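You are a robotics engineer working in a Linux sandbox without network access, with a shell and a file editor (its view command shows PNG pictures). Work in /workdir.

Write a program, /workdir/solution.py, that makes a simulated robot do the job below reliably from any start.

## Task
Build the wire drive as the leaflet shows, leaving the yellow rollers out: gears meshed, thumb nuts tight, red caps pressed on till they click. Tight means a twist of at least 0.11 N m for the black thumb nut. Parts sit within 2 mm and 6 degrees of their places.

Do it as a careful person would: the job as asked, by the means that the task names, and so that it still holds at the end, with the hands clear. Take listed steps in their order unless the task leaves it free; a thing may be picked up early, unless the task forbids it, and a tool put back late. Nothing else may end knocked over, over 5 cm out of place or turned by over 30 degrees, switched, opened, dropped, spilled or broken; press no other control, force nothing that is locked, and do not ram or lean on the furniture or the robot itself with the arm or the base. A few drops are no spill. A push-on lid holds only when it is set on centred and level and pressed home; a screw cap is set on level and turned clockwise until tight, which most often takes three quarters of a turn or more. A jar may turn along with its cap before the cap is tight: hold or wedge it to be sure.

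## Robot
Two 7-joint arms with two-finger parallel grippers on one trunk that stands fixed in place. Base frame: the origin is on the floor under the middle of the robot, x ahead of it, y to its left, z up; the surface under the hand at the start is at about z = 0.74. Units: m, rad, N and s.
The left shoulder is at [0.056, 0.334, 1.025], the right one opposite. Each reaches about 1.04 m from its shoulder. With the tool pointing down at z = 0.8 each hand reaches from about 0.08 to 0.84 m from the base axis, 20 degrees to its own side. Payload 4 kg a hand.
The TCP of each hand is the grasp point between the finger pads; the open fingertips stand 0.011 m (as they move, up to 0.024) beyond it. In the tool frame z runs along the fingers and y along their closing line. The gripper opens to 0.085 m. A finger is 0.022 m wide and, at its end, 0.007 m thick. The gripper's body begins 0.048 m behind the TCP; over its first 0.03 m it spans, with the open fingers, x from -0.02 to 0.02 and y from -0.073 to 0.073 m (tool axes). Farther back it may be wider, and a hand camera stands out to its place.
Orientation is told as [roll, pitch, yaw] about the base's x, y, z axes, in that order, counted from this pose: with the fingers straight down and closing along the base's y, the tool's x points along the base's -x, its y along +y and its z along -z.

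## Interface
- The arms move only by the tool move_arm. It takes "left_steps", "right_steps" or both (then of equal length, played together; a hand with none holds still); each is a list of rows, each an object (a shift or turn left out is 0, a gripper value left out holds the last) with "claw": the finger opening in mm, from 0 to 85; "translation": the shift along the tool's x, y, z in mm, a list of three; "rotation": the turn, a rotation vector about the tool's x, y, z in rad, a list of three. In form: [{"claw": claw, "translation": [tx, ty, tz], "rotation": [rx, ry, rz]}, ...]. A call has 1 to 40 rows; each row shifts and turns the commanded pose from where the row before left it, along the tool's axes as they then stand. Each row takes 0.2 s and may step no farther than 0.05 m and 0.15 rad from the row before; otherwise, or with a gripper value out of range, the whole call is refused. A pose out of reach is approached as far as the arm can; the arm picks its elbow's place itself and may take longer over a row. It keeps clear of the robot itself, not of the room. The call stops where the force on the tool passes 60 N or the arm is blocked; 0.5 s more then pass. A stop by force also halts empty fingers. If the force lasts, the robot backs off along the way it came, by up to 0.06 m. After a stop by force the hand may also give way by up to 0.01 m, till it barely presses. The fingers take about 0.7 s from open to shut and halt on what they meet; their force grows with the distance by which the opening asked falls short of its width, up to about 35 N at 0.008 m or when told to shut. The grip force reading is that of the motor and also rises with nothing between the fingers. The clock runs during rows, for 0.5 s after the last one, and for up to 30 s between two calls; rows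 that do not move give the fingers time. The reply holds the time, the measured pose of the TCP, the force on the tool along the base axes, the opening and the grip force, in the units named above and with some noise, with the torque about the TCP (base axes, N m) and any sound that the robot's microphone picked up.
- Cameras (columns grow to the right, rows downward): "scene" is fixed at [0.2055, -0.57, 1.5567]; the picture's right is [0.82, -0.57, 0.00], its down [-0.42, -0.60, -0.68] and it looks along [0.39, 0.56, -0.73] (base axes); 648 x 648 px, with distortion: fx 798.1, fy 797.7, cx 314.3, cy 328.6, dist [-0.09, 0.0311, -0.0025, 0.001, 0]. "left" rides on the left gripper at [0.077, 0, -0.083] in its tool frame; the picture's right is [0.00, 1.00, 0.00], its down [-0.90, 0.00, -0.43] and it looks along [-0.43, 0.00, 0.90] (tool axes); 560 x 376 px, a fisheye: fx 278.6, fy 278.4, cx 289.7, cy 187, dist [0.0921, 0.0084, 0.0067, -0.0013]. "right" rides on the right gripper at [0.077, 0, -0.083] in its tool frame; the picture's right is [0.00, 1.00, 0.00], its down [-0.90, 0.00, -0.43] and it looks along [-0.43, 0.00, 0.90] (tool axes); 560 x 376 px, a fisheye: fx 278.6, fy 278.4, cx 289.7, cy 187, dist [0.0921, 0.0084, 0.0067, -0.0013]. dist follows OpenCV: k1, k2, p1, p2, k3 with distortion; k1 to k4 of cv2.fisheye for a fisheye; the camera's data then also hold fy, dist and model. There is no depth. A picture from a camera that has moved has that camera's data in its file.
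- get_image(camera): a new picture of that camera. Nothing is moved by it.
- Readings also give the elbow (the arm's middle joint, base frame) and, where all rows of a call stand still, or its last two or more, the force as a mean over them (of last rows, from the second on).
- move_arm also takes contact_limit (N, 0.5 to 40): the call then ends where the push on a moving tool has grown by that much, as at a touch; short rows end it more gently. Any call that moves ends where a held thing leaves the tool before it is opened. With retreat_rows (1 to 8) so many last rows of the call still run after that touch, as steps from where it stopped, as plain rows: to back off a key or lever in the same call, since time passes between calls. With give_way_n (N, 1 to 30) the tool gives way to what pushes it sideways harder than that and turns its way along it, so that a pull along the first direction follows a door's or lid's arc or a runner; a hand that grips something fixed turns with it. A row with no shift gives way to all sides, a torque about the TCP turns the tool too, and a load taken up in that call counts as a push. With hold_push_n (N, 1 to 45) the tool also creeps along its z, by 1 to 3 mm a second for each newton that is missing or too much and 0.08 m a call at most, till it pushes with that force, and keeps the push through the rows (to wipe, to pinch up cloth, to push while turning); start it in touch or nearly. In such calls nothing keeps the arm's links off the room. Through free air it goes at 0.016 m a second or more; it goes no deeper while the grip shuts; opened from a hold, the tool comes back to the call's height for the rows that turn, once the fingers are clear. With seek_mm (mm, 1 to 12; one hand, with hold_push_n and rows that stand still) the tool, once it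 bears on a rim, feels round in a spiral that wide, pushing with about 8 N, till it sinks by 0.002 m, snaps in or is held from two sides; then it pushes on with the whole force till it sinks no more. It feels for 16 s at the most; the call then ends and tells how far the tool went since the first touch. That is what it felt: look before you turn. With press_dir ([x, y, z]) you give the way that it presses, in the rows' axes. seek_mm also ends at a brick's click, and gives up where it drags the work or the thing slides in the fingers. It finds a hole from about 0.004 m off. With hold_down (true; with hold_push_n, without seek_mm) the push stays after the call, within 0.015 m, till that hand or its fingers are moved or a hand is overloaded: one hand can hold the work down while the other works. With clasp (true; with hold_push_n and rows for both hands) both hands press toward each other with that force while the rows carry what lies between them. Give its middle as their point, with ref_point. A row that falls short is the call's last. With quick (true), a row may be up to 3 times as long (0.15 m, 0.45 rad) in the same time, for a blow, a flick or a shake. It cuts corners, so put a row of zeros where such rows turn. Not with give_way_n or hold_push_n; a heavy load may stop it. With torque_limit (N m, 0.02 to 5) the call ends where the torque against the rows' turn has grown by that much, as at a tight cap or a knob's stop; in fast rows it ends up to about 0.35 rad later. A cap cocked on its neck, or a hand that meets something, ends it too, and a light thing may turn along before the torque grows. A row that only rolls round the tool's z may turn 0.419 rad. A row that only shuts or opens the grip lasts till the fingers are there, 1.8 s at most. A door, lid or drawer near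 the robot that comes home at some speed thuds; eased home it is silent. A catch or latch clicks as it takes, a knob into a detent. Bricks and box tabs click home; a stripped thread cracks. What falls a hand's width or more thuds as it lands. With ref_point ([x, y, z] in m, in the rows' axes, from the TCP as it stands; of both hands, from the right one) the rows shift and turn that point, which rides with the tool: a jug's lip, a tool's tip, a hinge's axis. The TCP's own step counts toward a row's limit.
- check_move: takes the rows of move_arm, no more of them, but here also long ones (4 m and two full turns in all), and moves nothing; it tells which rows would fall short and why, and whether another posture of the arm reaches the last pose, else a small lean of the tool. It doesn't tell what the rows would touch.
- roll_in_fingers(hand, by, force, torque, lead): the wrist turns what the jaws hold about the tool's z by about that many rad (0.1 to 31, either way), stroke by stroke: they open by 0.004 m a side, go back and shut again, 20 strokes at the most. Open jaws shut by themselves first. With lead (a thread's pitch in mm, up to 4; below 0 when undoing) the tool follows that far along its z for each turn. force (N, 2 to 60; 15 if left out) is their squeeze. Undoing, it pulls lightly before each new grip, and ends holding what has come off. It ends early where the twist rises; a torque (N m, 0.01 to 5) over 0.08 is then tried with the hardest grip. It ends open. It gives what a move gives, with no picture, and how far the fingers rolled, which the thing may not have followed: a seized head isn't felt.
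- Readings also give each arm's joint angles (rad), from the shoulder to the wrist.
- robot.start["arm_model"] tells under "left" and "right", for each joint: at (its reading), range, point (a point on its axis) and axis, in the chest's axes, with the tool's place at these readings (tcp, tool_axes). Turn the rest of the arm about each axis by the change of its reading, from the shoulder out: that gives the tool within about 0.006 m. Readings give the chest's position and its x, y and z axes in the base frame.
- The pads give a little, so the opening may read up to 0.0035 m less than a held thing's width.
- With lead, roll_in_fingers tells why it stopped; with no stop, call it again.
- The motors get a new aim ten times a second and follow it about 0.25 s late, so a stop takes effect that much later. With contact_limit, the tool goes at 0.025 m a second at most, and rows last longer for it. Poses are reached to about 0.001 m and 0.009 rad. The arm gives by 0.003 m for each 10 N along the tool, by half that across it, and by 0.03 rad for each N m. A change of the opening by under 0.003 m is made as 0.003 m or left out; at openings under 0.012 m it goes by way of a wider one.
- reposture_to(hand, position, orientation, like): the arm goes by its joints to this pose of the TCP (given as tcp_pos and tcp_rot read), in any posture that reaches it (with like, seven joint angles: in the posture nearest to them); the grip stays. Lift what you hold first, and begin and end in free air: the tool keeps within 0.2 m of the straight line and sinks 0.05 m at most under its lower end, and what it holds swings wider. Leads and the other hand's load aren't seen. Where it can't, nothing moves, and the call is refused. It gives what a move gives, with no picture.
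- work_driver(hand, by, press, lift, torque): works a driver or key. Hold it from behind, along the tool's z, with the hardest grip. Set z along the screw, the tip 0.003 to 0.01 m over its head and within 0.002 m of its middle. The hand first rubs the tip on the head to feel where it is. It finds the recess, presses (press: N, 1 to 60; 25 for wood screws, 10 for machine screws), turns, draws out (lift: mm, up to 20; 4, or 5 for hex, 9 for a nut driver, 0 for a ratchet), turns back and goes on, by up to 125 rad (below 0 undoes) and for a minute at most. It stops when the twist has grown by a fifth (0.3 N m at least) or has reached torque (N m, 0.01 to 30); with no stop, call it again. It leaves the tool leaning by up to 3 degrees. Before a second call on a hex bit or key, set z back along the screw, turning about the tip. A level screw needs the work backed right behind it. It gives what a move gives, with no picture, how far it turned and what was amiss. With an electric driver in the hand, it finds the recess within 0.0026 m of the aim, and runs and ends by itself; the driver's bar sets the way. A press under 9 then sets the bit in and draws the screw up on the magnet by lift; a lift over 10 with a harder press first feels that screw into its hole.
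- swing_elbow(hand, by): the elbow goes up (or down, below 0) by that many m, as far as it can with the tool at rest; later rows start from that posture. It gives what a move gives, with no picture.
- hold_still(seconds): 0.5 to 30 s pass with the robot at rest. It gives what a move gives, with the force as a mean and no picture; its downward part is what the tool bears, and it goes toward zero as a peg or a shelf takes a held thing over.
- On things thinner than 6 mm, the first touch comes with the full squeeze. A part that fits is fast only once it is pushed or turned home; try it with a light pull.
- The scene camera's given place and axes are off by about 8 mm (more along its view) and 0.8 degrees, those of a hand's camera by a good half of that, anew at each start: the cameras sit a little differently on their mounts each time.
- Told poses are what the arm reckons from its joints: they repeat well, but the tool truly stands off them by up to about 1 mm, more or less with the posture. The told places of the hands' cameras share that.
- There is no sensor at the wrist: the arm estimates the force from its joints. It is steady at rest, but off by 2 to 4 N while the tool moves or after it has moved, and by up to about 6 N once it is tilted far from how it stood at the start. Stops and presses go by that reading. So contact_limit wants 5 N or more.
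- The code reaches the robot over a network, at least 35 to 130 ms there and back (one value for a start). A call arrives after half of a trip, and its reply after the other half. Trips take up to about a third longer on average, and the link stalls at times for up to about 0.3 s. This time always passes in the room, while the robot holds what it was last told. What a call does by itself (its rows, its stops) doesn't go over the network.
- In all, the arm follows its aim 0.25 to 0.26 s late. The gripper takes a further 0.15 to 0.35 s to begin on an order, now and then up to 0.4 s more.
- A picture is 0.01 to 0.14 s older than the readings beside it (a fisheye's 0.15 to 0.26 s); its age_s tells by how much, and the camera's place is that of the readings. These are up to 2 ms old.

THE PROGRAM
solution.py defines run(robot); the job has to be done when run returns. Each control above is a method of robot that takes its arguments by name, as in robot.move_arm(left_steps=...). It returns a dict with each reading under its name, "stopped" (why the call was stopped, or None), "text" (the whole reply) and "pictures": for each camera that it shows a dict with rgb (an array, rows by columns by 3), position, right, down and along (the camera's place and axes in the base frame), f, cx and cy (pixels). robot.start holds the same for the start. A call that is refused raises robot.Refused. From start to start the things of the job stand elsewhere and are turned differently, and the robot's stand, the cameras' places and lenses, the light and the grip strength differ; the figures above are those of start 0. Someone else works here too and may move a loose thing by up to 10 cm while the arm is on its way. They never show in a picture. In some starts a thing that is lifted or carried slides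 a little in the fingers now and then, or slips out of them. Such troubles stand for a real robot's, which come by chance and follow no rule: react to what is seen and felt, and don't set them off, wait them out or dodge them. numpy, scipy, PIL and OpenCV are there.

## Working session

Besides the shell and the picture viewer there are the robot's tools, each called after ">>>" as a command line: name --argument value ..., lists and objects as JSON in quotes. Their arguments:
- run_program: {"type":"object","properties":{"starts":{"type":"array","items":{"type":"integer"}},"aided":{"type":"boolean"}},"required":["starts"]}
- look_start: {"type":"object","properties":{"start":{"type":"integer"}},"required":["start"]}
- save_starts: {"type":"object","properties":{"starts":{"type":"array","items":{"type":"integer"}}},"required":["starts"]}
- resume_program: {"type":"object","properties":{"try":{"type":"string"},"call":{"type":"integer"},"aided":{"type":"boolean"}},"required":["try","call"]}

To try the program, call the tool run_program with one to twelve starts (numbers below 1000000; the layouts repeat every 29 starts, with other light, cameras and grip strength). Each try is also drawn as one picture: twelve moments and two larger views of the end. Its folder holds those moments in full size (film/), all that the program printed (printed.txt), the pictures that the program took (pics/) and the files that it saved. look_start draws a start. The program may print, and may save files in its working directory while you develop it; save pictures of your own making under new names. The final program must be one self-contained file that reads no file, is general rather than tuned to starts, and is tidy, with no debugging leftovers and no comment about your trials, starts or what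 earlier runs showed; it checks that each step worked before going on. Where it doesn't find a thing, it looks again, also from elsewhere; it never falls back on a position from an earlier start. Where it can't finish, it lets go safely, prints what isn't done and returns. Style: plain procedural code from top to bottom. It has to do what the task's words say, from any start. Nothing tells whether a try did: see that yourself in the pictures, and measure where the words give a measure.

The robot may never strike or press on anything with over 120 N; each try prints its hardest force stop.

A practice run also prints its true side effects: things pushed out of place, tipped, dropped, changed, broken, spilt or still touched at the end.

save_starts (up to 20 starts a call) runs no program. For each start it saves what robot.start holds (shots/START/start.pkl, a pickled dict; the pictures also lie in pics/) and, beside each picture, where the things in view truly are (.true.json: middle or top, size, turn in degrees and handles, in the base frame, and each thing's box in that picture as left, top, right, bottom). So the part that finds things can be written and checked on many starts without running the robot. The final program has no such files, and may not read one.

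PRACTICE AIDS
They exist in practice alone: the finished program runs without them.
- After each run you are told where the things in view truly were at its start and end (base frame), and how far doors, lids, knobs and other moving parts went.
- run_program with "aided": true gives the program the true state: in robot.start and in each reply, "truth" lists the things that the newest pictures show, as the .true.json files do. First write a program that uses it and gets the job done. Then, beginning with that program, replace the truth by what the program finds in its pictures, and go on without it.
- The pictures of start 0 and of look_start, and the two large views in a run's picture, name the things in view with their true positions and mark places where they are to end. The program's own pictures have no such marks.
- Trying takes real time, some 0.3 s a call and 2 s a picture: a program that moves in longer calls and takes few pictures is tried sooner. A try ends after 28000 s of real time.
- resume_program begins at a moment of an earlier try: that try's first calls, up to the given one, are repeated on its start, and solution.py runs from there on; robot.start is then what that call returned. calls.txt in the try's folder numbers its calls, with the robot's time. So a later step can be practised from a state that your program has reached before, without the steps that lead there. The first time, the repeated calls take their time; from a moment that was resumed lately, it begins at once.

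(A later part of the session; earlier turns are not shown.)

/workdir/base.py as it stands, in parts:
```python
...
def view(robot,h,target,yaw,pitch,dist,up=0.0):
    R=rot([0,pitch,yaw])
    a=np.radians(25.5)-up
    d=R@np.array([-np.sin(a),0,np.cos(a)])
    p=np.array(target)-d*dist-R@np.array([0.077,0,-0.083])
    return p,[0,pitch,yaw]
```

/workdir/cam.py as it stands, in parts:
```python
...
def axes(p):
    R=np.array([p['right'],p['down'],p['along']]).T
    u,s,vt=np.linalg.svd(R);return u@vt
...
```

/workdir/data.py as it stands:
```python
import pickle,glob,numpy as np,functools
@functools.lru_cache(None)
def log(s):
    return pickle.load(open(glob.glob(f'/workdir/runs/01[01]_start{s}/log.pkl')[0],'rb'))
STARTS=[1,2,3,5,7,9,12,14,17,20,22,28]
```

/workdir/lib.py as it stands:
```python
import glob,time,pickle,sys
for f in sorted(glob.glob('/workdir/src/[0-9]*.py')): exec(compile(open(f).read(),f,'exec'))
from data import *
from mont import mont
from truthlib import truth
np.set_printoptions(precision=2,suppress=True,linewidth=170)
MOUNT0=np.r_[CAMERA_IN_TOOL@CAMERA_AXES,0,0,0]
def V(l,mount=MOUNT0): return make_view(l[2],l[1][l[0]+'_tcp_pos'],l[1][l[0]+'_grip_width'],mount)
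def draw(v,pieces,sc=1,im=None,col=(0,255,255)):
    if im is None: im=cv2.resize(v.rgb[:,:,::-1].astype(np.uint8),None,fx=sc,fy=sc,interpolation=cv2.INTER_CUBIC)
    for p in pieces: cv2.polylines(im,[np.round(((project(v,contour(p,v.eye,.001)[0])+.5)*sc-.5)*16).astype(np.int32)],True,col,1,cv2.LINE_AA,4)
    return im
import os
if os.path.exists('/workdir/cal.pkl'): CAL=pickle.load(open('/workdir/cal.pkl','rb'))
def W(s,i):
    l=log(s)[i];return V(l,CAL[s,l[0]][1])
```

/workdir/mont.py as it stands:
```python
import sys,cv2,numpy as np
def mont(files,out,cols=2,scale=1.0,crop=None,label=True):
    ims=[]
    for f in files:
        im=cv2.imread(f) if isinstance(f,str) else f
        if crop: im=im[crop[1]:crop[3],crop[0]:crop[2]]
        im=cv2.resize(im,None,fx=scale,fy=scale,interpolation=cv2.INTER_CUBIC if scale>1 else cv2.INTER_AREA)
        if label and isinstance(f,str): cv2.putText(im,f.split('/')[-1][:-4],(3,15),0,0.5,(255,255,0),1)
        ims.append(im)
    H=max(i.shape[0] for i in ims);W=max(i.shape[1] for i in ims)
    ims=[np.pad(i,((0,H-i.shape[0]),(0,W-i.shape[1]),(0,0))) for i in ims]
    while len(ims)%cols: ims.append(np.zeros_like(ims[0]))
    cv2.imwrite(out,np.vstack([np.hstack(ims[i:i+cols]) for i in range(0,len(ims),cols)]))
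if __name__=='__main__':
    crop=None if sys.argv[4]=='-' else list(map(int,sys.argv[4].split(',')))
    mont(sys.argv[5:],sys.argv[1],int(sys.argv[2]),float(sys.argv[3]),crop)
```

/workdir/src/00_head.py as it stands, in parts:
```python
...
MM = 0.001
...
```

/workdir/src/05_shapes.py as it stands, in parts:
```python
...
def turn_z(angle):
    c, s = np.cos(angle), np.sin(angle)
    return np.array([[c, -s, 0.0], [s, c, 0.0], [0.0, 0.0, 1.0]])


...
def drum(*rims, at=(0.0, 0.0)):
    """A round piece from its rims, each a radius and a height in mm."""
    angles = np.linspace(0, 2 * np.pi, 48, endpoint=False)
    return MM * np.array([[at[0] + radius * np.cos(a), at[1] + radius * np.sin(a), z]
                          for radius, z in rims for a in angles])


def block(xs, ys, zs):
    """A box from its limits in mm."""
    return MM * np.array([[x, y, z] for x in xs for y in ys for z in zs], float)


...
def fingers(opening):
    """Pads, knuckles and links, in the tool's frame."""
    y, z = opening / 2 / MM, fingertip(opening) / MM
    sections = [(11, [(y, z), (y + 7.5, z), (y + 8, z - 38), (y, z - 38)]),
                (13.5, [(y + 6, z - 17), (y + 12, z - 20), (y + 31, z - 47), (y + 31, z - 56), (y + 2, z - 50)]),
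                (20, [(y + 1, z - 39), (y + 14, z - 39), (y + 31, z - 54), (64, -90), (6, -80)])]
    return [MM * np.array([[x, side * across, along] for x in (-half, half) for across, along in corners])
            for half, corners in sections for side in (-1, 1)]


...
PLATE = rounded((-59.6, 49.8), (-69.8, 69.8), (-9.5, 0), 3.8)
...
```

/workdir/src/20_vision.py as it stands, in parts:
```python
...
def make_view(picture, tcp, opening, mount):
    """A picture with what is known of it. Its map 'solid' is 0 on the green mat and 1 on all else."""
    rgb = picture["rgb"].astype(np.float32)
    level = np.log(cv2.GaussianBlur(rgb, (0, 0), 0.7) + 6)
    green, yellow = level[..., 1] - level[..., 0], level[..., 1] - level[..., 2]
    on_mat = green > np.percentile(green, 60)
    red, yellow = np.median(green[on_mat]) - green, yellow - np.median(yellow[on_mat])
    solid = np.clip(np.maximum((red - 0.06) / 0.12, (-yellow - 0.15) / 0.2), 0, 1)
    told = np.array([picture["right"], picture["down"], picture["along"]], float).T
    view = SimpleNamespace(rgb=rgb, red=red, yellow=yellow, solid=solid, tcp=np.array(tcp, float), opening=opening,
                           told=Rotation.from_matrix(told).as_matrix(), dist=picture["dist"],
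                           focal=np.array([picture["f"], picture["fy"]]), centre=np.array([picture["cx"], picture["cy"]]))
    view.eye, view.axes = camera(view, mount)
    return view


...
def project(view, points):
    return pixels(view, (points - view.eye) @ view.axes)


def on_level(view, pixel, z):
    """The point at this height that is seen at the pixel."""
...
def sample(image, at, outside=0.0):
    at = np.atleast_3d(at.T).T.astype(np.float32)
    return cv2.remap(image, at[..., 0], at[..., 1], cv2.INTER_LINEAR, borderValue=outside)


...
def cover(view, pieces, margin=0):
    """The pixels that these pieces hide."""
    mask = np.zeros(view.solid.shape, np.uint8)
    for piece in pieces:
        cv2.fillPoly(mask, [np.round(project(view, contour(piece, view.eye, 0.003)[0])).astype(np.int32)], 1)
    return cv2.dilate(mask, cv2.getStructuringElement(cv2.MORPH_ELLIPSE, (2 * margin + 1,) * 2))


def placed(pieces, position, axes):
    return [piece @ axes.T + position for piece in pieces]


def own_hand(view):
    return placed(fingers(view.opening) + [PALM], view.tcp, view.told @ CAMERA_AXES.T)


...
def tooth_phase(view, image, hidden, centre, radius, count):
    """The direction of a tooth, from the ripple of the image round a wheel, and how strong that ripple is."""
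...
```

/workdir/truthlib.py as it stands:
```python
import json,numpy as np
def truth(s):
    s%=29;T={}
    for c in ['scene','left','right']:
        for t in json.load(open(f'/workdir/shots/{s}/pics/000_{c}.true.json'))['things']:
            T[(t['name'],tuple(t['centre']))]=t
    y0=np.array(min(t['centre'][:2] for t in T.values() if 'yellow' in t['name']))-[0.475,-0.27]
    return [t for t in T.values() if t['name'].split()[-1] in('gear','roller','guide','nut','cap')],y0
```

View /workdir/v/a.png

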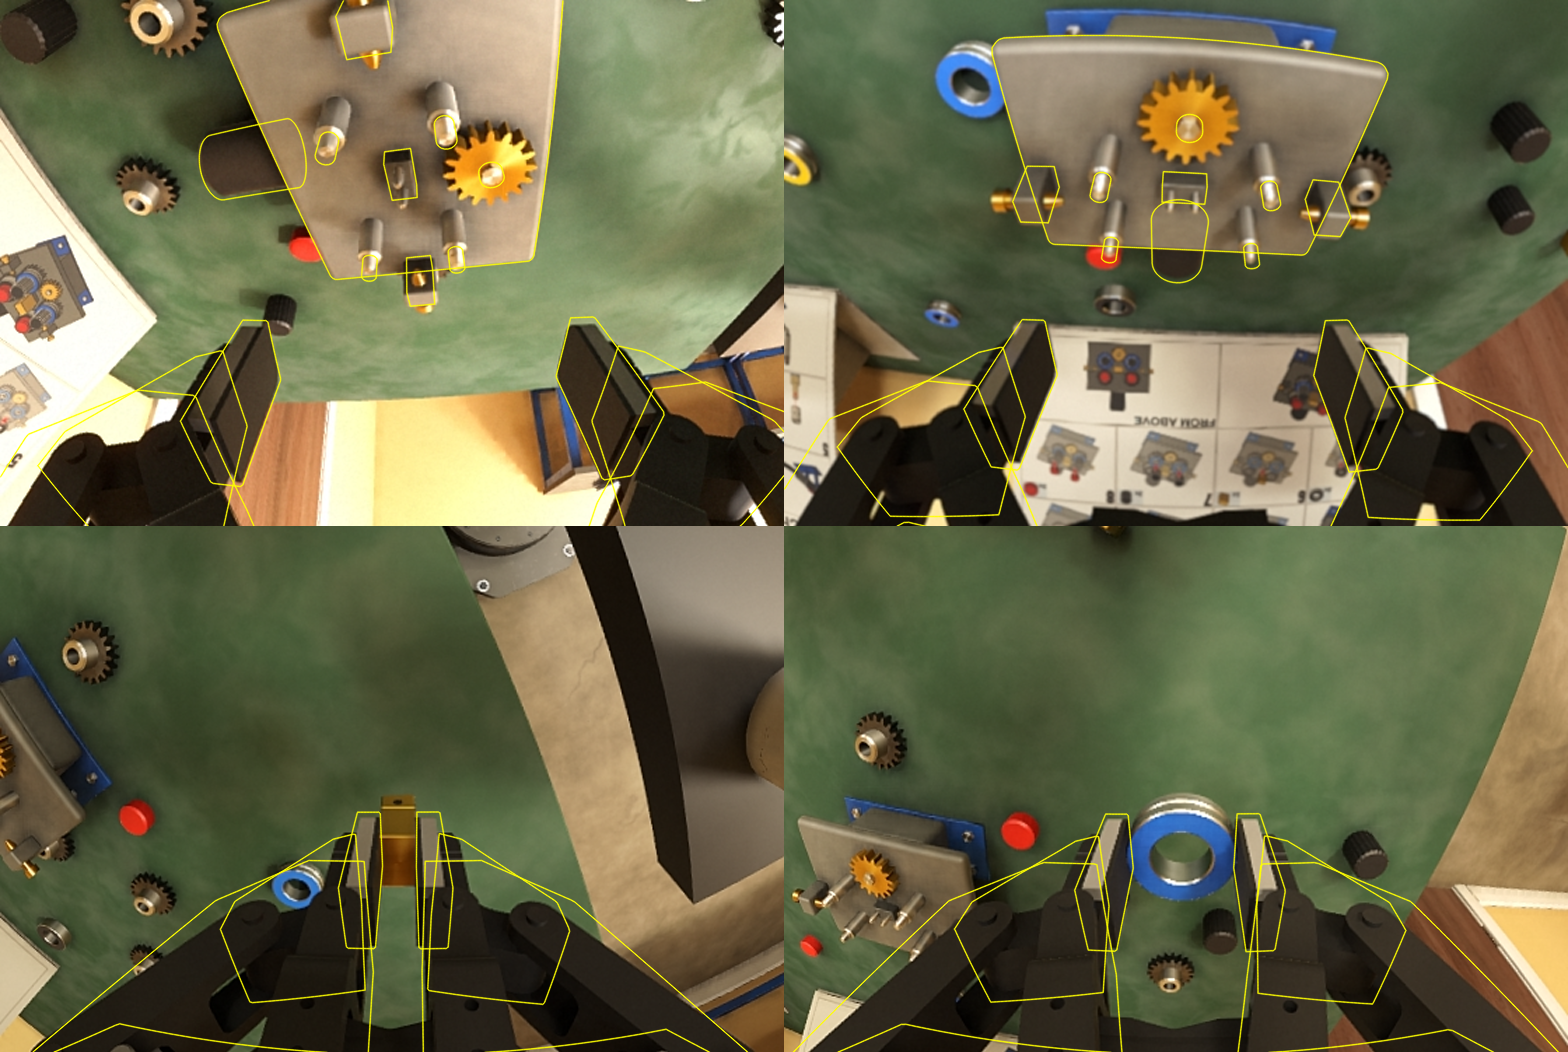

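```bash
cd /workdir && python3 - <<'E'
s=open('/workdir/src/05_shapes.py').read()
a=s.index('    sections = [');b=s.index('    return [MM * np.array([[x, side')
s=s[:a]+'''    sections = [(11, [(y, z), (y + 7.5, z), (y + 14, z - 26), (y + 14, z - 38), (y, z - 38)]),
                (14, [(y + 2, z - 36), (y + 30, z - 44), (y + 33, z - 54), (66, -92), (30, -88)]),
                (20, [(y + 1, z - 38), (y + 14, z - 38), (y + 16, z - 48), (22, -84), (6, -80)])]
'''+s[b:]
open('/workdir/src/05_shapes.py','w').write(s)
E
python3 - <<'E'
from lib import *
ims=[]
for s in STARTS:
    g=np.stack(np.broadcast_arrays(np.arange(.15,.95,.002)[:,None],np.arange(-.5,.6,.002),.74),-1)
    clear=np.zeros(g.shape[:2],bool);seen=clear.copy()
    for i in range(18):
        v=W(s,i);at=project(v,g);k=sample(cover(v,own_hand(v),4),at,1)==0
        m=cv2.erode(np.uint8(v.solid<.3),np.ones((3,3),np.uint8))
        clear|=k&(sample(m,at)>0);seen|=k
    im=cv2.cvtColor(np.uint8(clear*150+seen*90),cv2.COLOR_GRAY2BGR)
    for t in truth(s)[0]: cv2.circle(im,(int((t['centre'][1]+.5)/.002),int((t['centre'][0]-.15)/.002)),2,(0,0,255),-1)
    cv2.putText(im,str(s),(3,14),0,.5,(255,255,0));ims.append(im)
mont(ims,'v/a.png',3,.85)
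E
```

```text
(no output)
```

View /workdir/v/a.png

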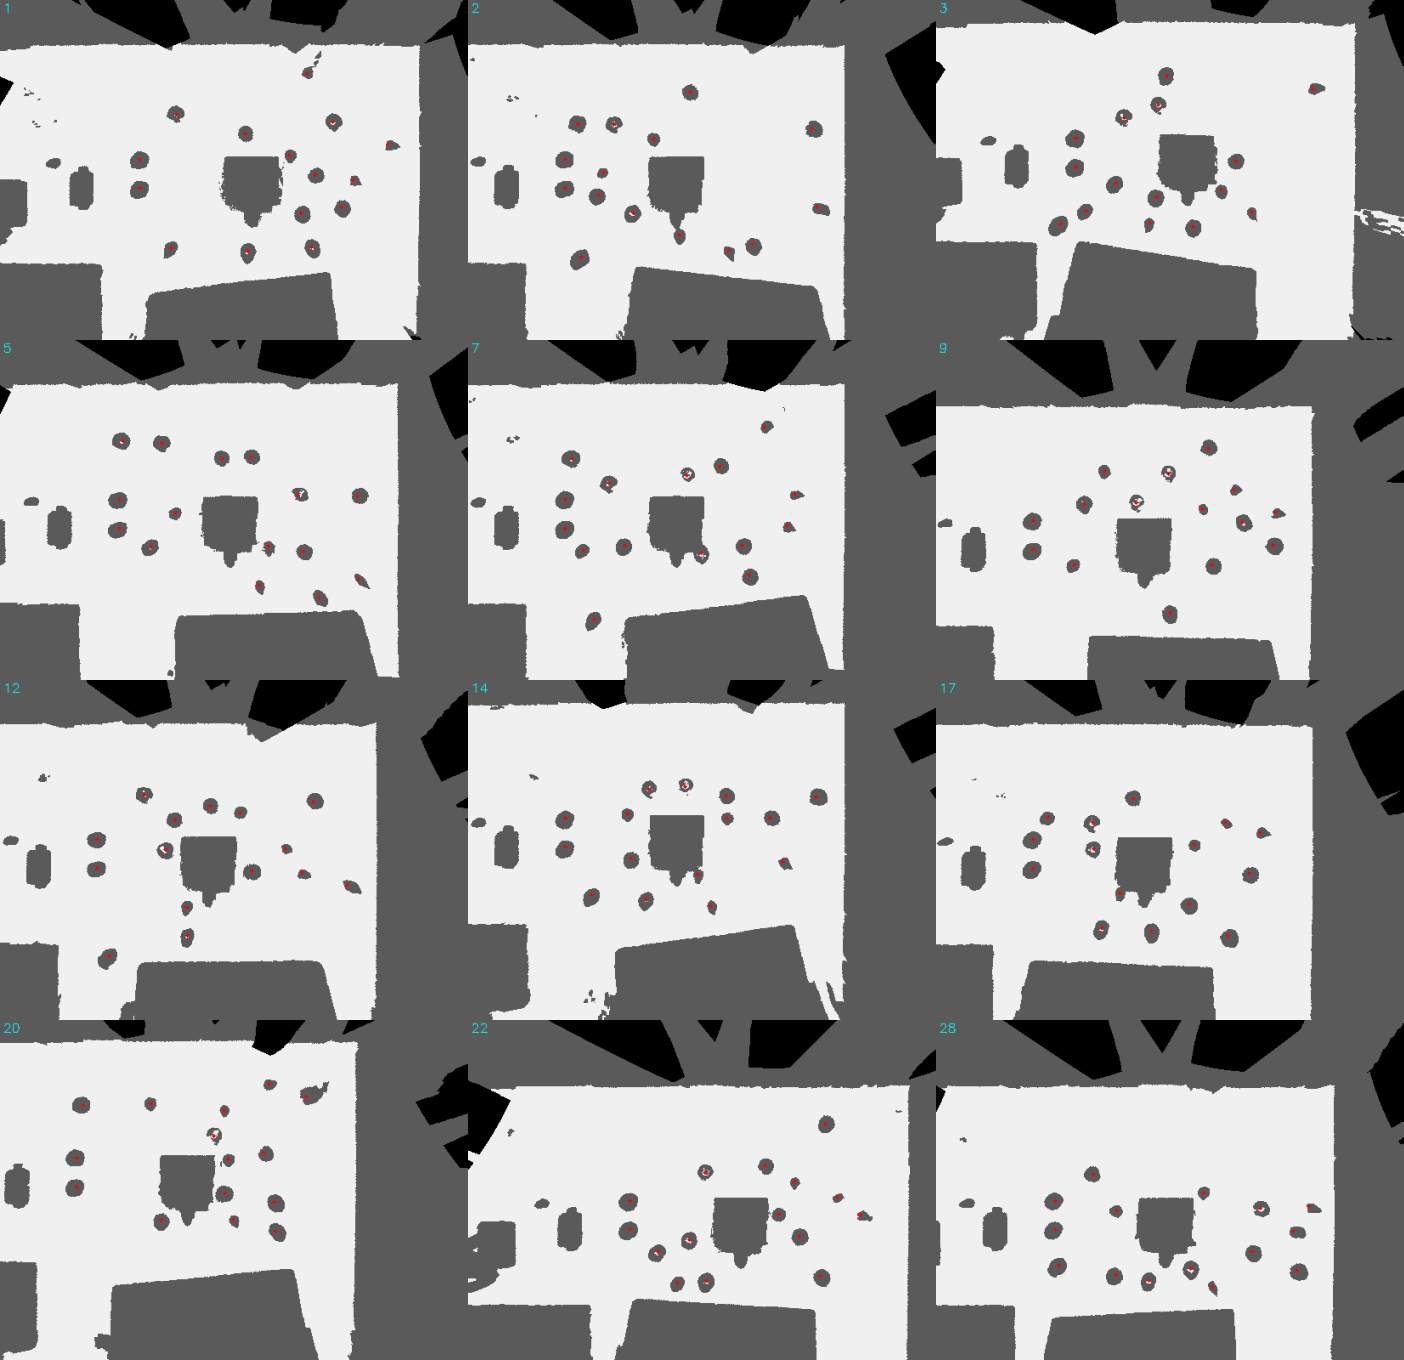

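```bash
cd /workdir && python3 - <<'E'
from lib import *
rows=[]
for k in['gear','black roller','guide','nut','cap']:
    n=0
    for s in [3,12,17,22,5,14,20]:
        I=[i for i,l in enumerate(log(s)) if l[3]=='shut' and k in l[4]['thing']['name']]
        if not I or n>=3: continue
        n+=1
        for i in (I[0]-1,I[0]):
            v=W(s,i);c=project(v,np.array(log(s)[i][4]['thing']['centre'])).astype(int)
            rows.append(cv2.resize(v.rgb[c[1]-58:c[1]+58,c[0]-58:c[0]+58,::-1].astype(np.uint8),None,fx=2.2,fy=2.2,interpolation=cv2.INTER_CUBIC))
    print(k,n)
mont(rows,'v/a.png',6)
E
```

```text
gear 3
black roller 3
guide 3
nut 3
cap 3
```

View /workdir/v/a.png

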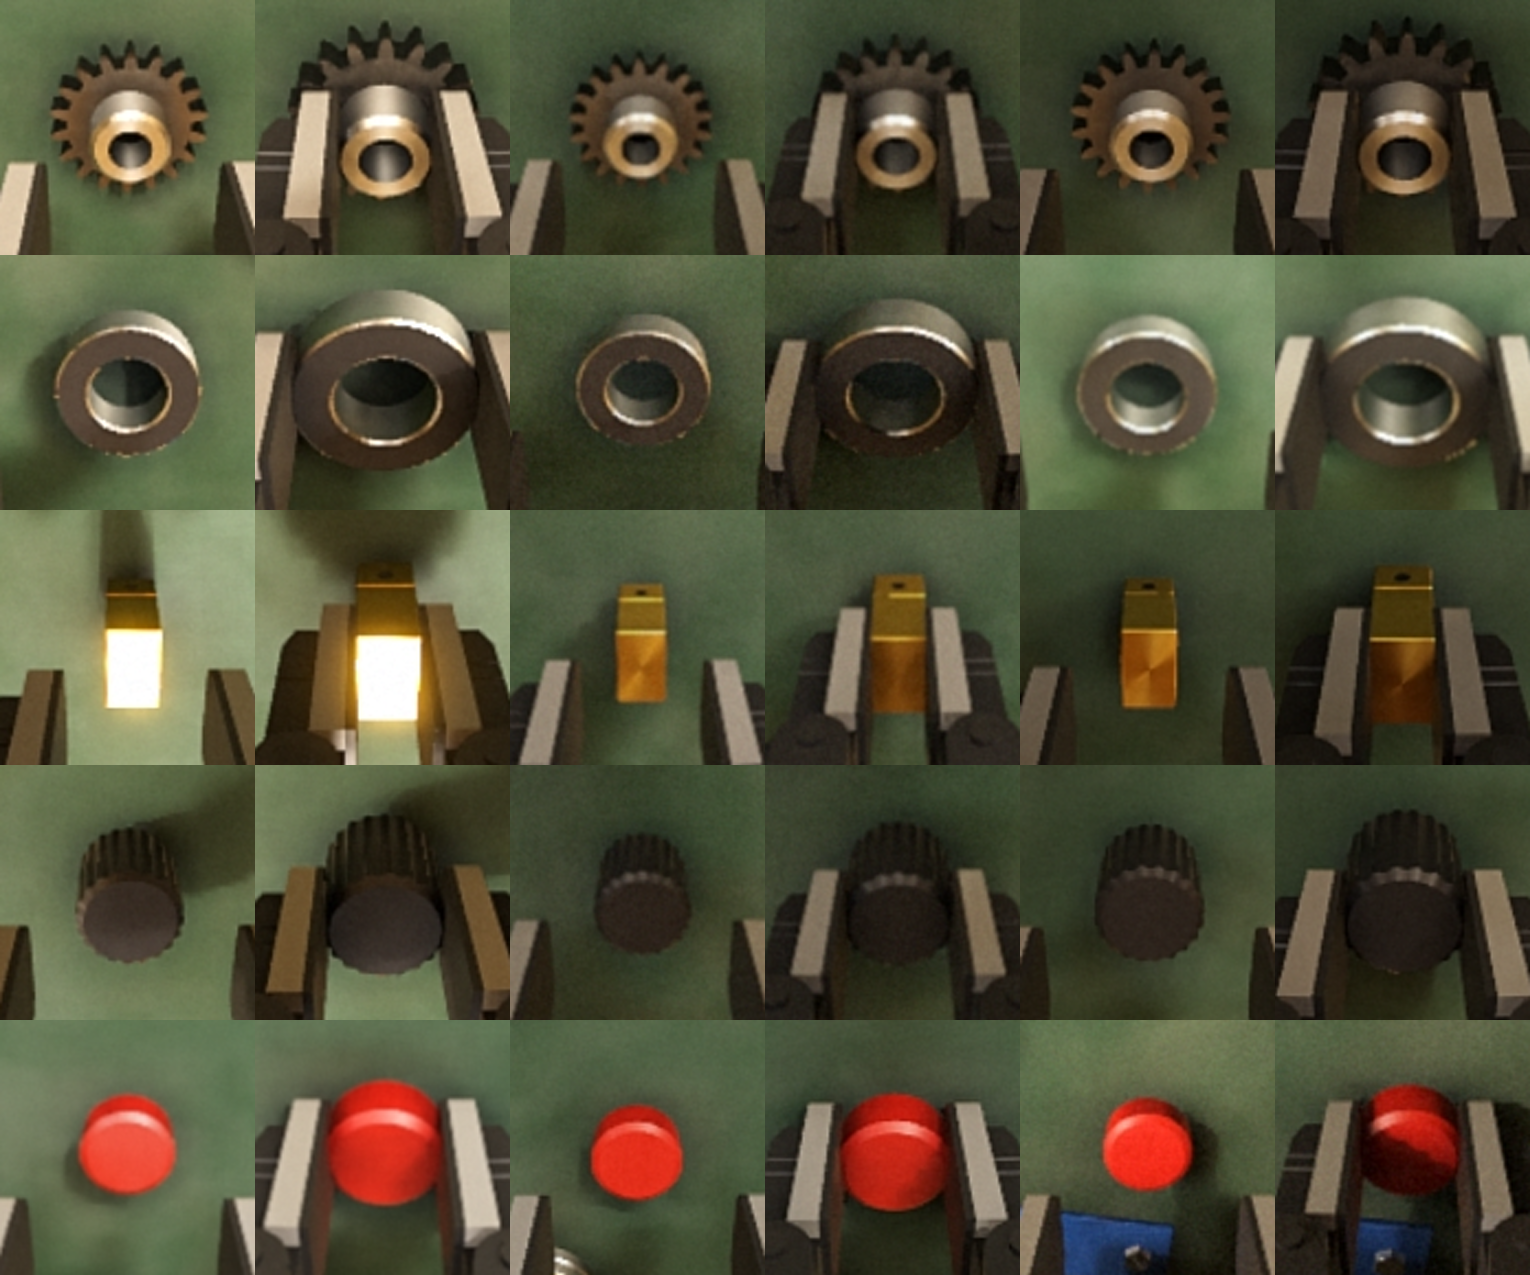

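```bash
cd /workdir && cat >> src/05_shapes.py <<'E'
POSTS = [(-18, 30), (-18, -30), (18, 30), (18, -30)]
UNDER_PLATE = [block((-67, 67), (-65, 65), (-46, -41)), block((-52, 52), (-45, 45), (-46, -9)),
               block((45, 91), (-17, 17), (-40, -6))]
ON_PLATE = ([drum((18, 0), (18, 8.1), at=(-34, 0)), drum((5, 8), (5, 12.5), at=(-34, 0)),
             block((-5, 5), (-9, 9), (0, 8)), block((-2, 2), (-7, 7), (8, 17.5))]
            + [block((-6, 6), (55 * side, 67 * side), (0, 21)) for side in (1, -1)]
            + [block((-3, 3), (49 * side, 55 * side), (11, 17)) for side in (1, -1)]
            + [block((-5, 5), (67 * side, 77 * side), (9, 19)) for side in (1, -1)])


def kind(colour, width, height, body, rims=(), bore=0, grip=3):
    """Sizes in mm. The grip is the height of the fingertips over the foot; the origin is the part's middle."""
    middle = np.array([0.0, 0.0, MM * height / 2])
    return SimpleNamespace(colour=colour, width=MM * width, height=MM * height, grip=MM * grip,
                           body=[piece - middle for piece in body], rims=[rim - middle for rim in rims],
                           bore=[drum((bore, z)) - middle for z in (0, height) if bore])


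def roller(colour):
    return kind(colour, 35.6, 12, [drum((17.2, 0), (17.8, 0.6), (17.8, 11.4), (17.2, 12))],
                [drum((17.2, 12)), drum((9.8, 12))], bore=9.2)


KINDS = {
    "gear": kind("grey", 18, 20, [drum((18, 0), (18, 8)), drum((9, 8), (9, 18.7), (7.7, 20))],
                 [drum((7.7, 20)), drum((5.1, 20))], grip=10.5),
    "blue roller": roller("blue"),
    "black roller": roller("grey"),
    "yellow roller": roller("brass"),
    "guide": kind("brass", 12, 28, [block((-10, 10), (-6, 6), (0, 28))], [block((-10, 10), (-6, 6), (28,))], grip=16),
    "thumb nut": kind("grey", 24, 26, [drum((11.6, 0), (11.6, 24.5), (10.4, 26))], grip=17),
    "cap": kind("red", 23, 12, [drum((11.5, 0), (11.5, 10.5), (10, 12))], grip=3),
}
E
cat > src/30_parts.py <<'E'
# ---------------------------------------------------------------- finding the parts

def colour_of(view, window, inside):
    red, yellow = view.red[window][inside], view.yellow[window][inside]
    if np.mean(red > 1.1) > 0.3:
        return "red"
    if np.mean(yellow < -0.4) > 0.15:
        return "blue"
    return "brass" if np.mean(yellow > 0.4) > 0.2 else "grey"


def stances(name):
    """The ways in which a part may rest on the table."""
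    return [turn_z(yaw) for yaw in np.arange(0, np.pi, 0.26 if name == "guide" else 4)]


def stencil(view, name, position, axes, corner, size):
    """The pixels that a part would fill, in a square of this size."""
    def filled(piece):
        mask = np.zeros((size, size), np.uint8)
        outline = cv2.convexHull(np.int32(16 * (project(view, piece @ axes.T + position) - corner)))
        return cv2.fillConvexPoly(mask, outline, 1, shift=4) > 0

    inside = np.any([filled(piece) for piece in KINDS[name].body], 0)
    return inside & ~np.all([filled(rim) for rim in KINDS[name].bore], 0) if KINDS[name].bore else inside


def match_stencil(view, hidden, name, axes, pixel, table):
    """Slides a part's outline about near the pixel. Returns the part at the best place, with its score."""
    z = table - min((piece @ axes[2]).min() for piece in KINDS[name].body)
    position = on_level(view, pixel, z)
    scale = view.focal[0] / np.linalg.norm(position - view.eye)
    half, slide, band = int(0.03 * scale) + 4, int(0.009 * scale) + 2, int(0.003 * scale) + 1
    corner = np.round(pixel).astype(int) - half
    inside = stencil(view, name, position, axes, corner, 2 * half + 1)
    outside = (cv2.dilate(np.uint8(inside), cv2.getStructuringElement(cv2.MORPH_ELLIPSE, (2 * band + 1,) * 2)) > 0) & ~inside
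    patch = np.stack(np.meshgrid(*(corner[:, None] - slide + np.arange(2 * (half + slide) + 1))), -1)
    known = np.float32(sample(hidden, patch, 1) == 0)
    solid = sample(view.solid, patch) * known
    (solid_in, known_in), (solid_out, known_out) = [
        [cv2.matchTemplate(image, np.float32(mask / max(mask.sum(), 1)), cv2.TM_CCORR) for image in (solid, known)]
        for mask in (inside, outside)]
    score = solid_in / np.maximum(known_in, 0.85) - solid_out / np.maximum(known_out, 0.05)
    row, column = np.unravel_index(score.argmax(), score.shape)
    return SimpleNamespace(name=name, position=on_level(view, pixel + [column - slide, row - slide], z), axes=axes,
                           score=score[row, column], clarity=scale * min(known_in[row, column], known_out[row, column]) ** 3)


def detect(view, hidden, table):
    """The parts that lie on the table in this view."""
    mask = cv2.morphologyEx(np.uint8((view.solid > 0.5) & (hidden == 0)), cv2.MORPH_CLOSE, np.ones((3, 3), np.uint8))
    for outline in cv2.findContours(mask, cv2.RETR_LIST, cv2.CHAIN_APPROX_SIMPLE)[0]:
        if cv2.contourArea(outline) < 2500:
            cv2.drawContours(mask, [outline], 0, 1, -1)
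    depth = cv2.distanceTransform(mask, cv2.DIST_L2, 5)
    peaks = np.argwhere((depth >= cv2.dilate(depth, np.ones((9, 9), np.uint8))) & (depth > 3))
    found, tried = [], []
    for row, column in sorted(peaks, key=lambda peak: -depth[tuple(peak)]):
        pixel, radius = np.array([column, row], float), depth[row, column]
        ray = on_level(view, pixel, table) - view.eye
        distance = np.linalg.norm(ray)
        if (distance > 0.55 or -ray[2] < 0.45 * distance or not 0.0035 < radius * distance / view.focal[0] < 0.026
                or any(np.linalg.norm(pixel - other) < 1.2 * wide for other, wide in tried)):
            continue
        tried.append((pixel, radius))
        window = np.s_[max(row - int(radius), 0):row + int(radius) + 1, max(column - int(radius), 0):column + int(radius) + 1]
        colour = colour_of(view, window, mask[window] > 0)
        found += [match_stencil(view, hidden, name, axes, pixel, table)
                  for name in KINDS if KINDS[name].colour == colour for axes in stances(name)]
    parts = []
    for part in sorted(found, key=lambda part: -part.score):
        if part.score > 0.5 and all(np.linalg.norm((part.position - other.position)[:2]) > 0.022 for other in parts):
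            parts.append(part)
    return parts
E
cat >> lib.py <<'E'
NAME={'drive gear':'gear','grooved blue roller':'blue roller','plain black roller':'black roller','grooved yellow roller':'yellow roller','brass wire guide':'guide','black thumb nut':'thumb nut','red axle cap':'cap'}
def HID(s,i,v):
    p=CAL[s,log(s)[i][0]][0]
    return cover(v,own_hand(v)+placed([PLATE]+UNDER_PLATE+ON_PLATE,p[:3],turn_z(p[3])),2)
E
cat > t_det.py <<'E'
from lib import *
import collections
R=collections.defaultdict(list);bad=[];t0=time.time();n=0
for s in STARTS[:int(sys.argv[1])]:
    T0=truth(s)[0]
    for i,l in enumerate(log(s)):
        if l[3] not in('survey','cal','look','above'): continue
        v=W(s,i);n+=1;T=[t for t in l[4]['truth'] if t['name'] in NAME]
        if i<18: T+=T0
        for p in detect(v,HID(s,i,v),CAL[s,l[0]][0][2]-.046):
            d=[np.linalg.norm(p.position[:2]-t['centre'][:2]) for t in T];t=T[int(np.argmin(d))]
            ok=min(d)<.015
            if ok and NAME[t['name']]==p.name: R[p.name].append((p.score,min(d)*1e3,p.clarity/1e3))
            else: bad.append((s,i,p.name,NAME[t['name']] if ok else None,round(float(p.score),2),round(p.clarity/1e3,2),p.position[:2].round(2).tolist()))
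print((time.time()-t0)/n)
for k,r in R.items():
    r=np.array(r);c=r[:,2]>.7;print(k,len(r),c.sum(),'score',np.percentile(r[c,0],[0,2,10,50]),'err',np.percentile(r[c,1],[50,90,99,100]),'far',np.percentile(r[~c,0],[2,10,50]),np.percentile(r[~c,1],[50,90,99]))
print(collections.Counter((b[2],b[3]) for b in bad));print(collections.Counter((b[2],b[3]) for b in bad if b[5]>.7))
for b in sorted([b for b in bad if b[5]>.7],key=lambda b:-b[4])[:25]: print(b)
E
python3 t_det.py 12
```

```text
0.12888099288488453
gear 741 533 score [0.51 0.6  0.71 0.81] err [1.43 3.09 4.47 6.99] far [0.53 0.66 0.78] [2.43 5.13 8.03]
thumb nut 389 288 score [0.56 0.67 0.75 0.82] err [1.03 2.21 3.83 4.45] far [0.56 0.6  0.78] [1.91 3.99 7.13]
blue roller 357 237 score [0.52 0.55 0.64 0.74] err [1.36 2.7  4.56 4.96] far [0.51 0.54 0.71] [2.28 4.51 6.42]
yellow roller 199 128 score [0.5  0.51 0.54 0.64] err [1.48 2.63 3.4  3.56] far [0.51 0.55 0.64] [2.47 4.5  7.71]
cap 186 96 score [0.5  0.5  0.51 0.54] err [2.   3.28 4.38 6.7 ] far [0.5  0.52 0.61] [4.57 7.37 8.63]
black roller 167 140 score [0.64 0.67 0.73 0.81] err [0.98 2.09 3.73 3.9 ] far [0.68 0.77 0.81] [1.34 4.03 4.66]
guide 155 100 score [0.51 0.56 0.64 0.78] err [1.   2.41 6.29 7.11] far [0.51 0.55 0.68] [ 2.85  8.51 13.04]
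Counter({('gear', 'black roller'): 195, ('gear', 'yellow roller'): 55, ('thumb nut', 'cap'): 40, ('thumb nut', None): 29, ('thumb nut', 'gear'): 28, ('guide', 'yellow roller'): 21, ('gear', 'cap'): 20, ('thumb nut', 'black roller'): 16, ('black roller', None): 11, ('guide', None): 10, ('gear', 'thumb nut'): 9, ('black roller', 'yellow roller'): 9, ('black roller', 'gear'): 9, ('thumb nut', 'yellow roller'): 5, ('yellow roller', None): 4, ('blue roller', None): 2, ('black roller', 'blue roller'): 1, ('black roller', 'thumb nut'): 1, ('yellow roller', 'guide'): 1, ('thumb nut', 'guide'): 1, ('gear', None): 1})
Counter({('gear', 'black roller'): 129, ('gear', 'yellow roller'): 40, ('thumb nut', 'cap'): 28, ('gear', 'cap'): 14, ('black roller', 'yellow roller'): 8, ('guide', 'yellow roller'): 7, ('yellow roller', None): 1, ('thumb nut', 'guide'): 1, ('gear', 'thumb nut'): 1, ('guide', None): 1})
(20, 23, 'gear', 'black roller', 0.84, np.float64(0.8), [0.42, 0.0])
(22, 0, 'gear', 'black roller', 0.83, np.float64(0.72), [0.51, 0.06])
(22, 38, 'gear', 'black roller', 0.83, np.float64(0.81), [0.7, -0.05])
(2, 6, 'thumb nut', 'cap', 0.82, np.float64(1.12), [0.48, -0.06])
(3, 18, 'gear', 'black roller', 0.82, np.float64(1.07), [0.4, 0.02])
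(5, 33, 'gear', 'black roller', 0.82, np.float64(0.85), [0.51, 0.2])
(7, 43, 'gear', 'black roller', 0.82, np.float64(0.82), [0.47, 0.01])
(12, 23, 'gear', 'black roller', 0.81, np.float64(0.81), [0.75, -0.06])
(17, 43, 'gear', 'black roller', 0.81, np.float64(1.07), [0.49, -0.13])
(20, 9, 'gear', 'black roller', 0.81, np.float64(0.74), [0.42, 0.0])
(1, 1, 'gear', 'black roller', 0.8, np.float64(0.83), [0.73, 0.23])
(1, 4, 'gear', 'black roller', 0.8, np.float64(0.88), [0.73, 0.23])
(2, 3, 'black roller', 'yellow roller', 0.8, np.float64(0.82), [0.59, -0.27])
(2, 15, 'gear', 'black roller', 0.8, np.float64(0.92), [0.44, -0.16])
(5, 18, 'gear', 'black roller', 0.8, np.float64(0.99), [0.51, 0.2])
(7, 9, 'gear', 'black roller', 0.8, np.float64(0.79), [0.47, 0.02])
(9, 63, 'gear', 'black roller', 0.8, np.float64(0.97), [0.46, 0.05])
(20, 8, 'gear', 'black roller', 0.8, np.float64(0.85), [0.65, 0.15])
(20, 28, 'thumb nut', 'cap', 0.8, np.float64(1.13), [0.48, 0.04])
(22, 2, 'gear', 'black roller', 0.8, np.float64(0.95), [0.7, -0.05])
(22, 16, 'gear', 'black roller', 0.8, np.float64(1.05), [0.51, 0.06])
(28, 6, 'gear', 'black roller', 0.8, np.float64(0.86), [0.59, 0.26])
(28, 10, 'gear', 'black roller', 0.8, np.float64(0.82), [0.76, -0.0])
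(28, 48, 'gear', 'black roller', 0.8, np.float64(0.88), [0.76, 0.0])
(5, 33, 'gear', 'black roller', 0.79, np.float64(0.88), [0.39, -0.21])
```

```bash
cd /workdir && cat > t_stat.py <<'E'
from lib import *
import collections
R=collections.defaultdict(list)
for s in STARTS:
    for i,l in enumerate(log(s)):
        if l[3] not in('survey','cal','look','above'): continue
        v=W(s,i);H=HID(s,i,v)
        for t in l[4]['truth']:
            if t['name'] not in NAME: continue
            n=NAME[t['name']];c=np.array(t['centre']);ray=c-v.eye;d=np.linalg.norm(ray)
            if d>.45 or -ray[2]<.55*d: continue
            m=cover(v,placed(KINDS[n].body,c,turn_z(np.radians(t['yaw']))))>0
            if m.sum()<50 or (H[m]>0).any() or m[[0,-1]].any() or m[:,[0,-1]].any(): continue
            b=cover(v,[drum((7,0))+[c[0],c[1],.751]])>0
            a=cover(v,[drum((16,0))+[c[0],c[1],.751]])>cover(v,[drum((11,0))+[c[0],c[1],.751]])
            R[n].append([np.percentile(v.red[m],70),np.percentile(v.yellow[m],20),np.percentile(v.yellow[m],80),v.red[b].mean(),v.red[a].mean(),v.red[b].mean()/v.red[a].mean(),np.percentile(v.red[m],30)])
for k,r in R.items():
    print(k,len(r));print(np.percentile(r,[0,1,10,50,90,99,100],axis=0).T)
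E
python3 t_stat.py
```

```text
gear 495
[[ 0.18  0.2   0.26  0.38  0.41  0.43  0.43]
 [-0.37 -0.32 -0.26 -0.11 -0.07 -0.04  0.03]
 [-0.25 -0.18 -0.05  0.07  0.13  0.17  0.24]
 [ 0.18  0.19  0.24  0.3   0.33  0.35  0.36]
 [ 0.14  0.16  0.21  0.35  0.39  0.4   0.41]
 [ 0.7   0.72  0.78  0.87  1.14  1.34  1.57]
 [ 0.11  0.14  0.19  0.27  0.31  0.32  0.34]]
blue roller 221
[[-0.02 -0.    0.04  0.14  0.2   0.24  0.25]
 [-0.94 -0.92 -0.89 -0.82 -0.67 -0.52 -0.42]
 [-0.39 -0.34 -0.27 -0.19 -0.09  0.05  0.1 ]
 [ 0.02  0.03  0.06  0.12  0.19  0.24  0.3 ]
 [-0.54 -0.53 -0.44 -0.34 -0.15  0.02  0.05]
 [-4.84 -2.17 -0.89 -0.37 -0.18  3.28 54.41]
 [-0.5  -0.46 -0.39 -0.29 -0.13  0.03  0.06]]
thumb nut 261
[[ 0.21  0.22  0.27  0.32  0.35  0.39  0.4 ]
 [-0.29 -0.28 -0.24 -0.18 -0.12 -0.04  0.01]
 [-0.2  -0.17 -0.09 -0.04  0.06  0.12  0.14]
 [ 0.22  0.23  0.25  0.29  0.34  0.37  0.39]
 [ 0.08  0.1   0.14  0.19  0.23  0.26  0.29]
 [ 1.23  1.24  1.33  1.55  2.05  2.72  3.42]
 [ 0.17  0.19  0.21  0.24  0.28  0.32  0.35]]
cap 239
[[ 0.74  0.88  1.08  1.41  1.67  1.76  1.83]
 [-0.33 -0.29 -0.2  -0.06  0.02  0.1   0.13]
 [-0.16 -0.09 -0.03  0.05  0.16  0.24  0.25]
 [ 0.28  0.46  0.83  1.35  1.67  1.76  1.83]
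 [ 0.36  0.42  0.51  0.62  0.72  0.87  0.95]
 [ 0.43  0.75  1.46  2.2   2.67  3.24  3.59]
 [ 0.3   0.46  0.8   1.21  1.44  1.58  1.68]]
black roller 256
[[ 0.18  0.19  0.22  0.3   0.34  0.36  0.39]
 [-0.29 -0.29 -0.25 -0.2  -0.16 -0.12 -0.1 ]
 [-0.19 -0.16 -0.13 -0.05  0.05  0.09  0.11]
 [ 0.03  0.04  0.08  0.14  0.23  0.28  0.29]
 [ 0.17  0.19  0.22  0.3   0.34  0.37  0.4 ]
 [ 0.1   0.13  0.25  0.5   0.86  1.24  1.34]
 [ 0.11  0.13  0.16  0.19  0.21  0.25  0.28]]
yellow roller 175
[[ 0.19  0.2   0.22  0.29  0.35  0.45  0.47]
 [-0.16 -0.15 -0.14 -0.09  0.01  0.1   0.12]
 [ 0.12  0.15  0.29  0.7   1.    1.25  1.28]
 [ 0.2   0.21  0.24  0.31  0.38  0.49  0.54]
 [ 0.14  0.15  0.18  0.27  0.34  0.47  0.47]
 [ 0.67  0.68  0.81  1.14  1.89  2.85  2.98]
 [ 0.14  0.15  0.18  0.24  0.27  0.31  0.32]]
guide 95
[[ 0.16  0.26  0.4   0.49  0.59  0.67  0.7 ]
 [-0.34 -0.3  -0.08  0.43  0.57  0.62  0.64]
 [ 0.33  0.51  0.93  1.08  1.24  1.42  1.45]
 [ 0.15  0.25  0.34  0.44  0.53  0.57  0.59]
 [ 0.07  0.09  0.12  0.21  0.3   0.34  0.34]
 [ 1.39  1.39  1.58  1.95  3.81  4.79  7.02]
 [ 0.11  0.12  0.2   0.37  0.43  0.48  0.48]]
```

```bash
cd /workdir && python3 - <<'E'
s=open('src/20_vision.py').read()
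s=s.replace("""    solid = np.clip(np.maximum((red - 0.06) / 0.12, (-yellow - 0.15) / 0.2), 0, 1)
""","""    strange = np.maximum(red, -0.45 * yellow)
    solid = np.clip(2 * strange / np.maximum(cv2.dilate(strange, np.ones((5, 5), np.uint8)), 0.24) - 0.5, 0, 1)
""")
open('src/20_vision.py','w').write(s)
E
cat > t_stat.py <<'E'
from lib import *
import collections
R=collections.defaultdict(list);ims=[]
A=np.linspace(0,2*np.pi,24,endpoint=False);U=np.stack([np.cos(A),np.sin(A),0*A],1)
G=np.stack([*np.mgrid[-3:3.1:.5,-3:3.1:.5].reshape(2,-1),np.zeros(169)],1)*MM
for s in STARTS:
    for i,l in enumerate(log(s)):
        if l[3] not in('survey','cal','look','above'): continue
        v=W(s,i);H=HID(s,i,v);lum=np.log(v.rgb.mean(2)+10)
        for t in l[4]['truth']:
            if t['name'] not in ('drive gear','plain black roller','grooved yellow roller'): continue
            n=NAME[t['name']];c=np.array(t['centre']);ray=c-v.eye;d=np.linalg.norm(ray)
            if d>.5 or -ray[2]<.5*d: continue
            m=cover(v,placed(KINDS[n].body,c,np.eye(3)))>0
            if m.sum()<50 or (H[m]>0).any() or m[[0,-1]].any() or m[:,[0,-1]].any(): continue
            p=match_stencil(v,H,'gear',np.eye(3),project(v,c),.74);top=p.position+[0,0,.01]+G
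            f=lambda r,im=lum:sample(im,project(v,top[:,None]+r*MM*U))
            con=np.percentile(f(6.8),20,axis=1)-np.median(np.hstack([f(2),f(3.5)]),axis=1);k=con.argmax()
            rip=max(tooth_phase(v,v.solid,H,top[k]+[0,0,z],.0178,18)[1] for z in(-.015,))
            q=match_stencil(v,H,'black roller',np.eye(3),project(v,c),.74)
            fa=project(v,q.position+[0,0,.006]+.0135*U)
            R[n,d<.3].append([con.max(),rip,p.score-q.score,np.median(sample(v.yellow,fa)),np.median(sample(lum,fa))-np.median(sample(lum,project(v,q.position+.03*U-[0,0,.006])))])
for k,r in sorted(R.items()):
    print(k,len(r));print(np.percentile(r,[0,1,10,50,90,99,100],axis=0).T)
E
python3 t_stat.py
```

```text
('black roller', np.False_) 107
[[-0.48 -0.47 -0.18  0.01  0.09  0.16  0.26]
 [ 0.    0.    0.    0.    0.01  0.02  0.02]
 [-0.09 -0.07 -0.03  0.01  0.05  0.08  0.1 ]
 [-0.26 -0.25 -0.21 -0.14 -0.08 -0.03 -0.02]
 [-0.44 -0.44 -0.37 -0.28 -0.01  0.42  0.5 ]]
('black roller', np.True_) 167
[[-0.49 -0.46 -0.27 -0.02  0.29  0.62  0.91]
 [ 0.    0.    0.    0.01  0.02  0.03  0.03]
 [-0.13 -0.11 -0.08 -0.01  0.06  0.12  0.18]
 [-0.3  -0.29 -0.26 -0.19 -0.13 -0.05 -0.03]
 [-0.39 -0.36 -0.34 -0.2   0.23  0.39  0.46]]
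('gear', np.False_) 184
[[-0.01  0.08  0.41  0.91  1.52  2.08  2.39]
 [ 0.    0.    0.01  0.03  0.08  0.14  0.17]
 [ 0.01  0.02  0.06  0.13  0.22  0.24  0.25]
 [-0.31 -0.26 -0.11  0.    0.05  0.08  0.11]
 [-0.71 -0.39 -0.23 -0.08  0.18  0.59  0.77]]
('gear', np.True_) 351
[[ 0.36  0.49  0.83  1.35  2.04  2.49  2.58]
 [ 0.    0.01  0.02  0.06  0.15  0.25  0.36]
 [ 0.04  0.06  0.11  0.18  0.22  0.24  0.25]
 [-0.37 -0.33 -0.24 -0.02  0.06  0.11  0.14]
 [-0.38 -0.34 -0.24 -0.06  0.63  0.8   0.93]]
('yellow roller', np.False_) 137
[[-0.59 -0.58 -0.45 -0.24 -0.01  0.02  0.04]
 [ 0.    0.    0.    0.    0.01  0.01  0.01]
 [-0.07 -0.07 -0.04 -0.    0.08  0.11  0.11]
 [ 0.14  0.19  0.3   0.74  1.09  1.31  1.39]
 [ 0.47  0.49  0.56  0.65  0.72  0.75  0.8 ]]
('yellow roller', np.True_) 48
[[-0.63 -0.58 -0.31 -0.09  0.3   0.78  0.82]
 [ 0.    0.    0.    0.01  0.01  0.03  0.03]
 [-0.1  -0.09 -0.02  0.05  0.11  0.14  0.15]
 [-0.04 -0.03  0.2   0.51  1.01  1.4   1.44]
 [ 0.14  0.27  0.48  0.61  0.71  0.73  0.74]]
```

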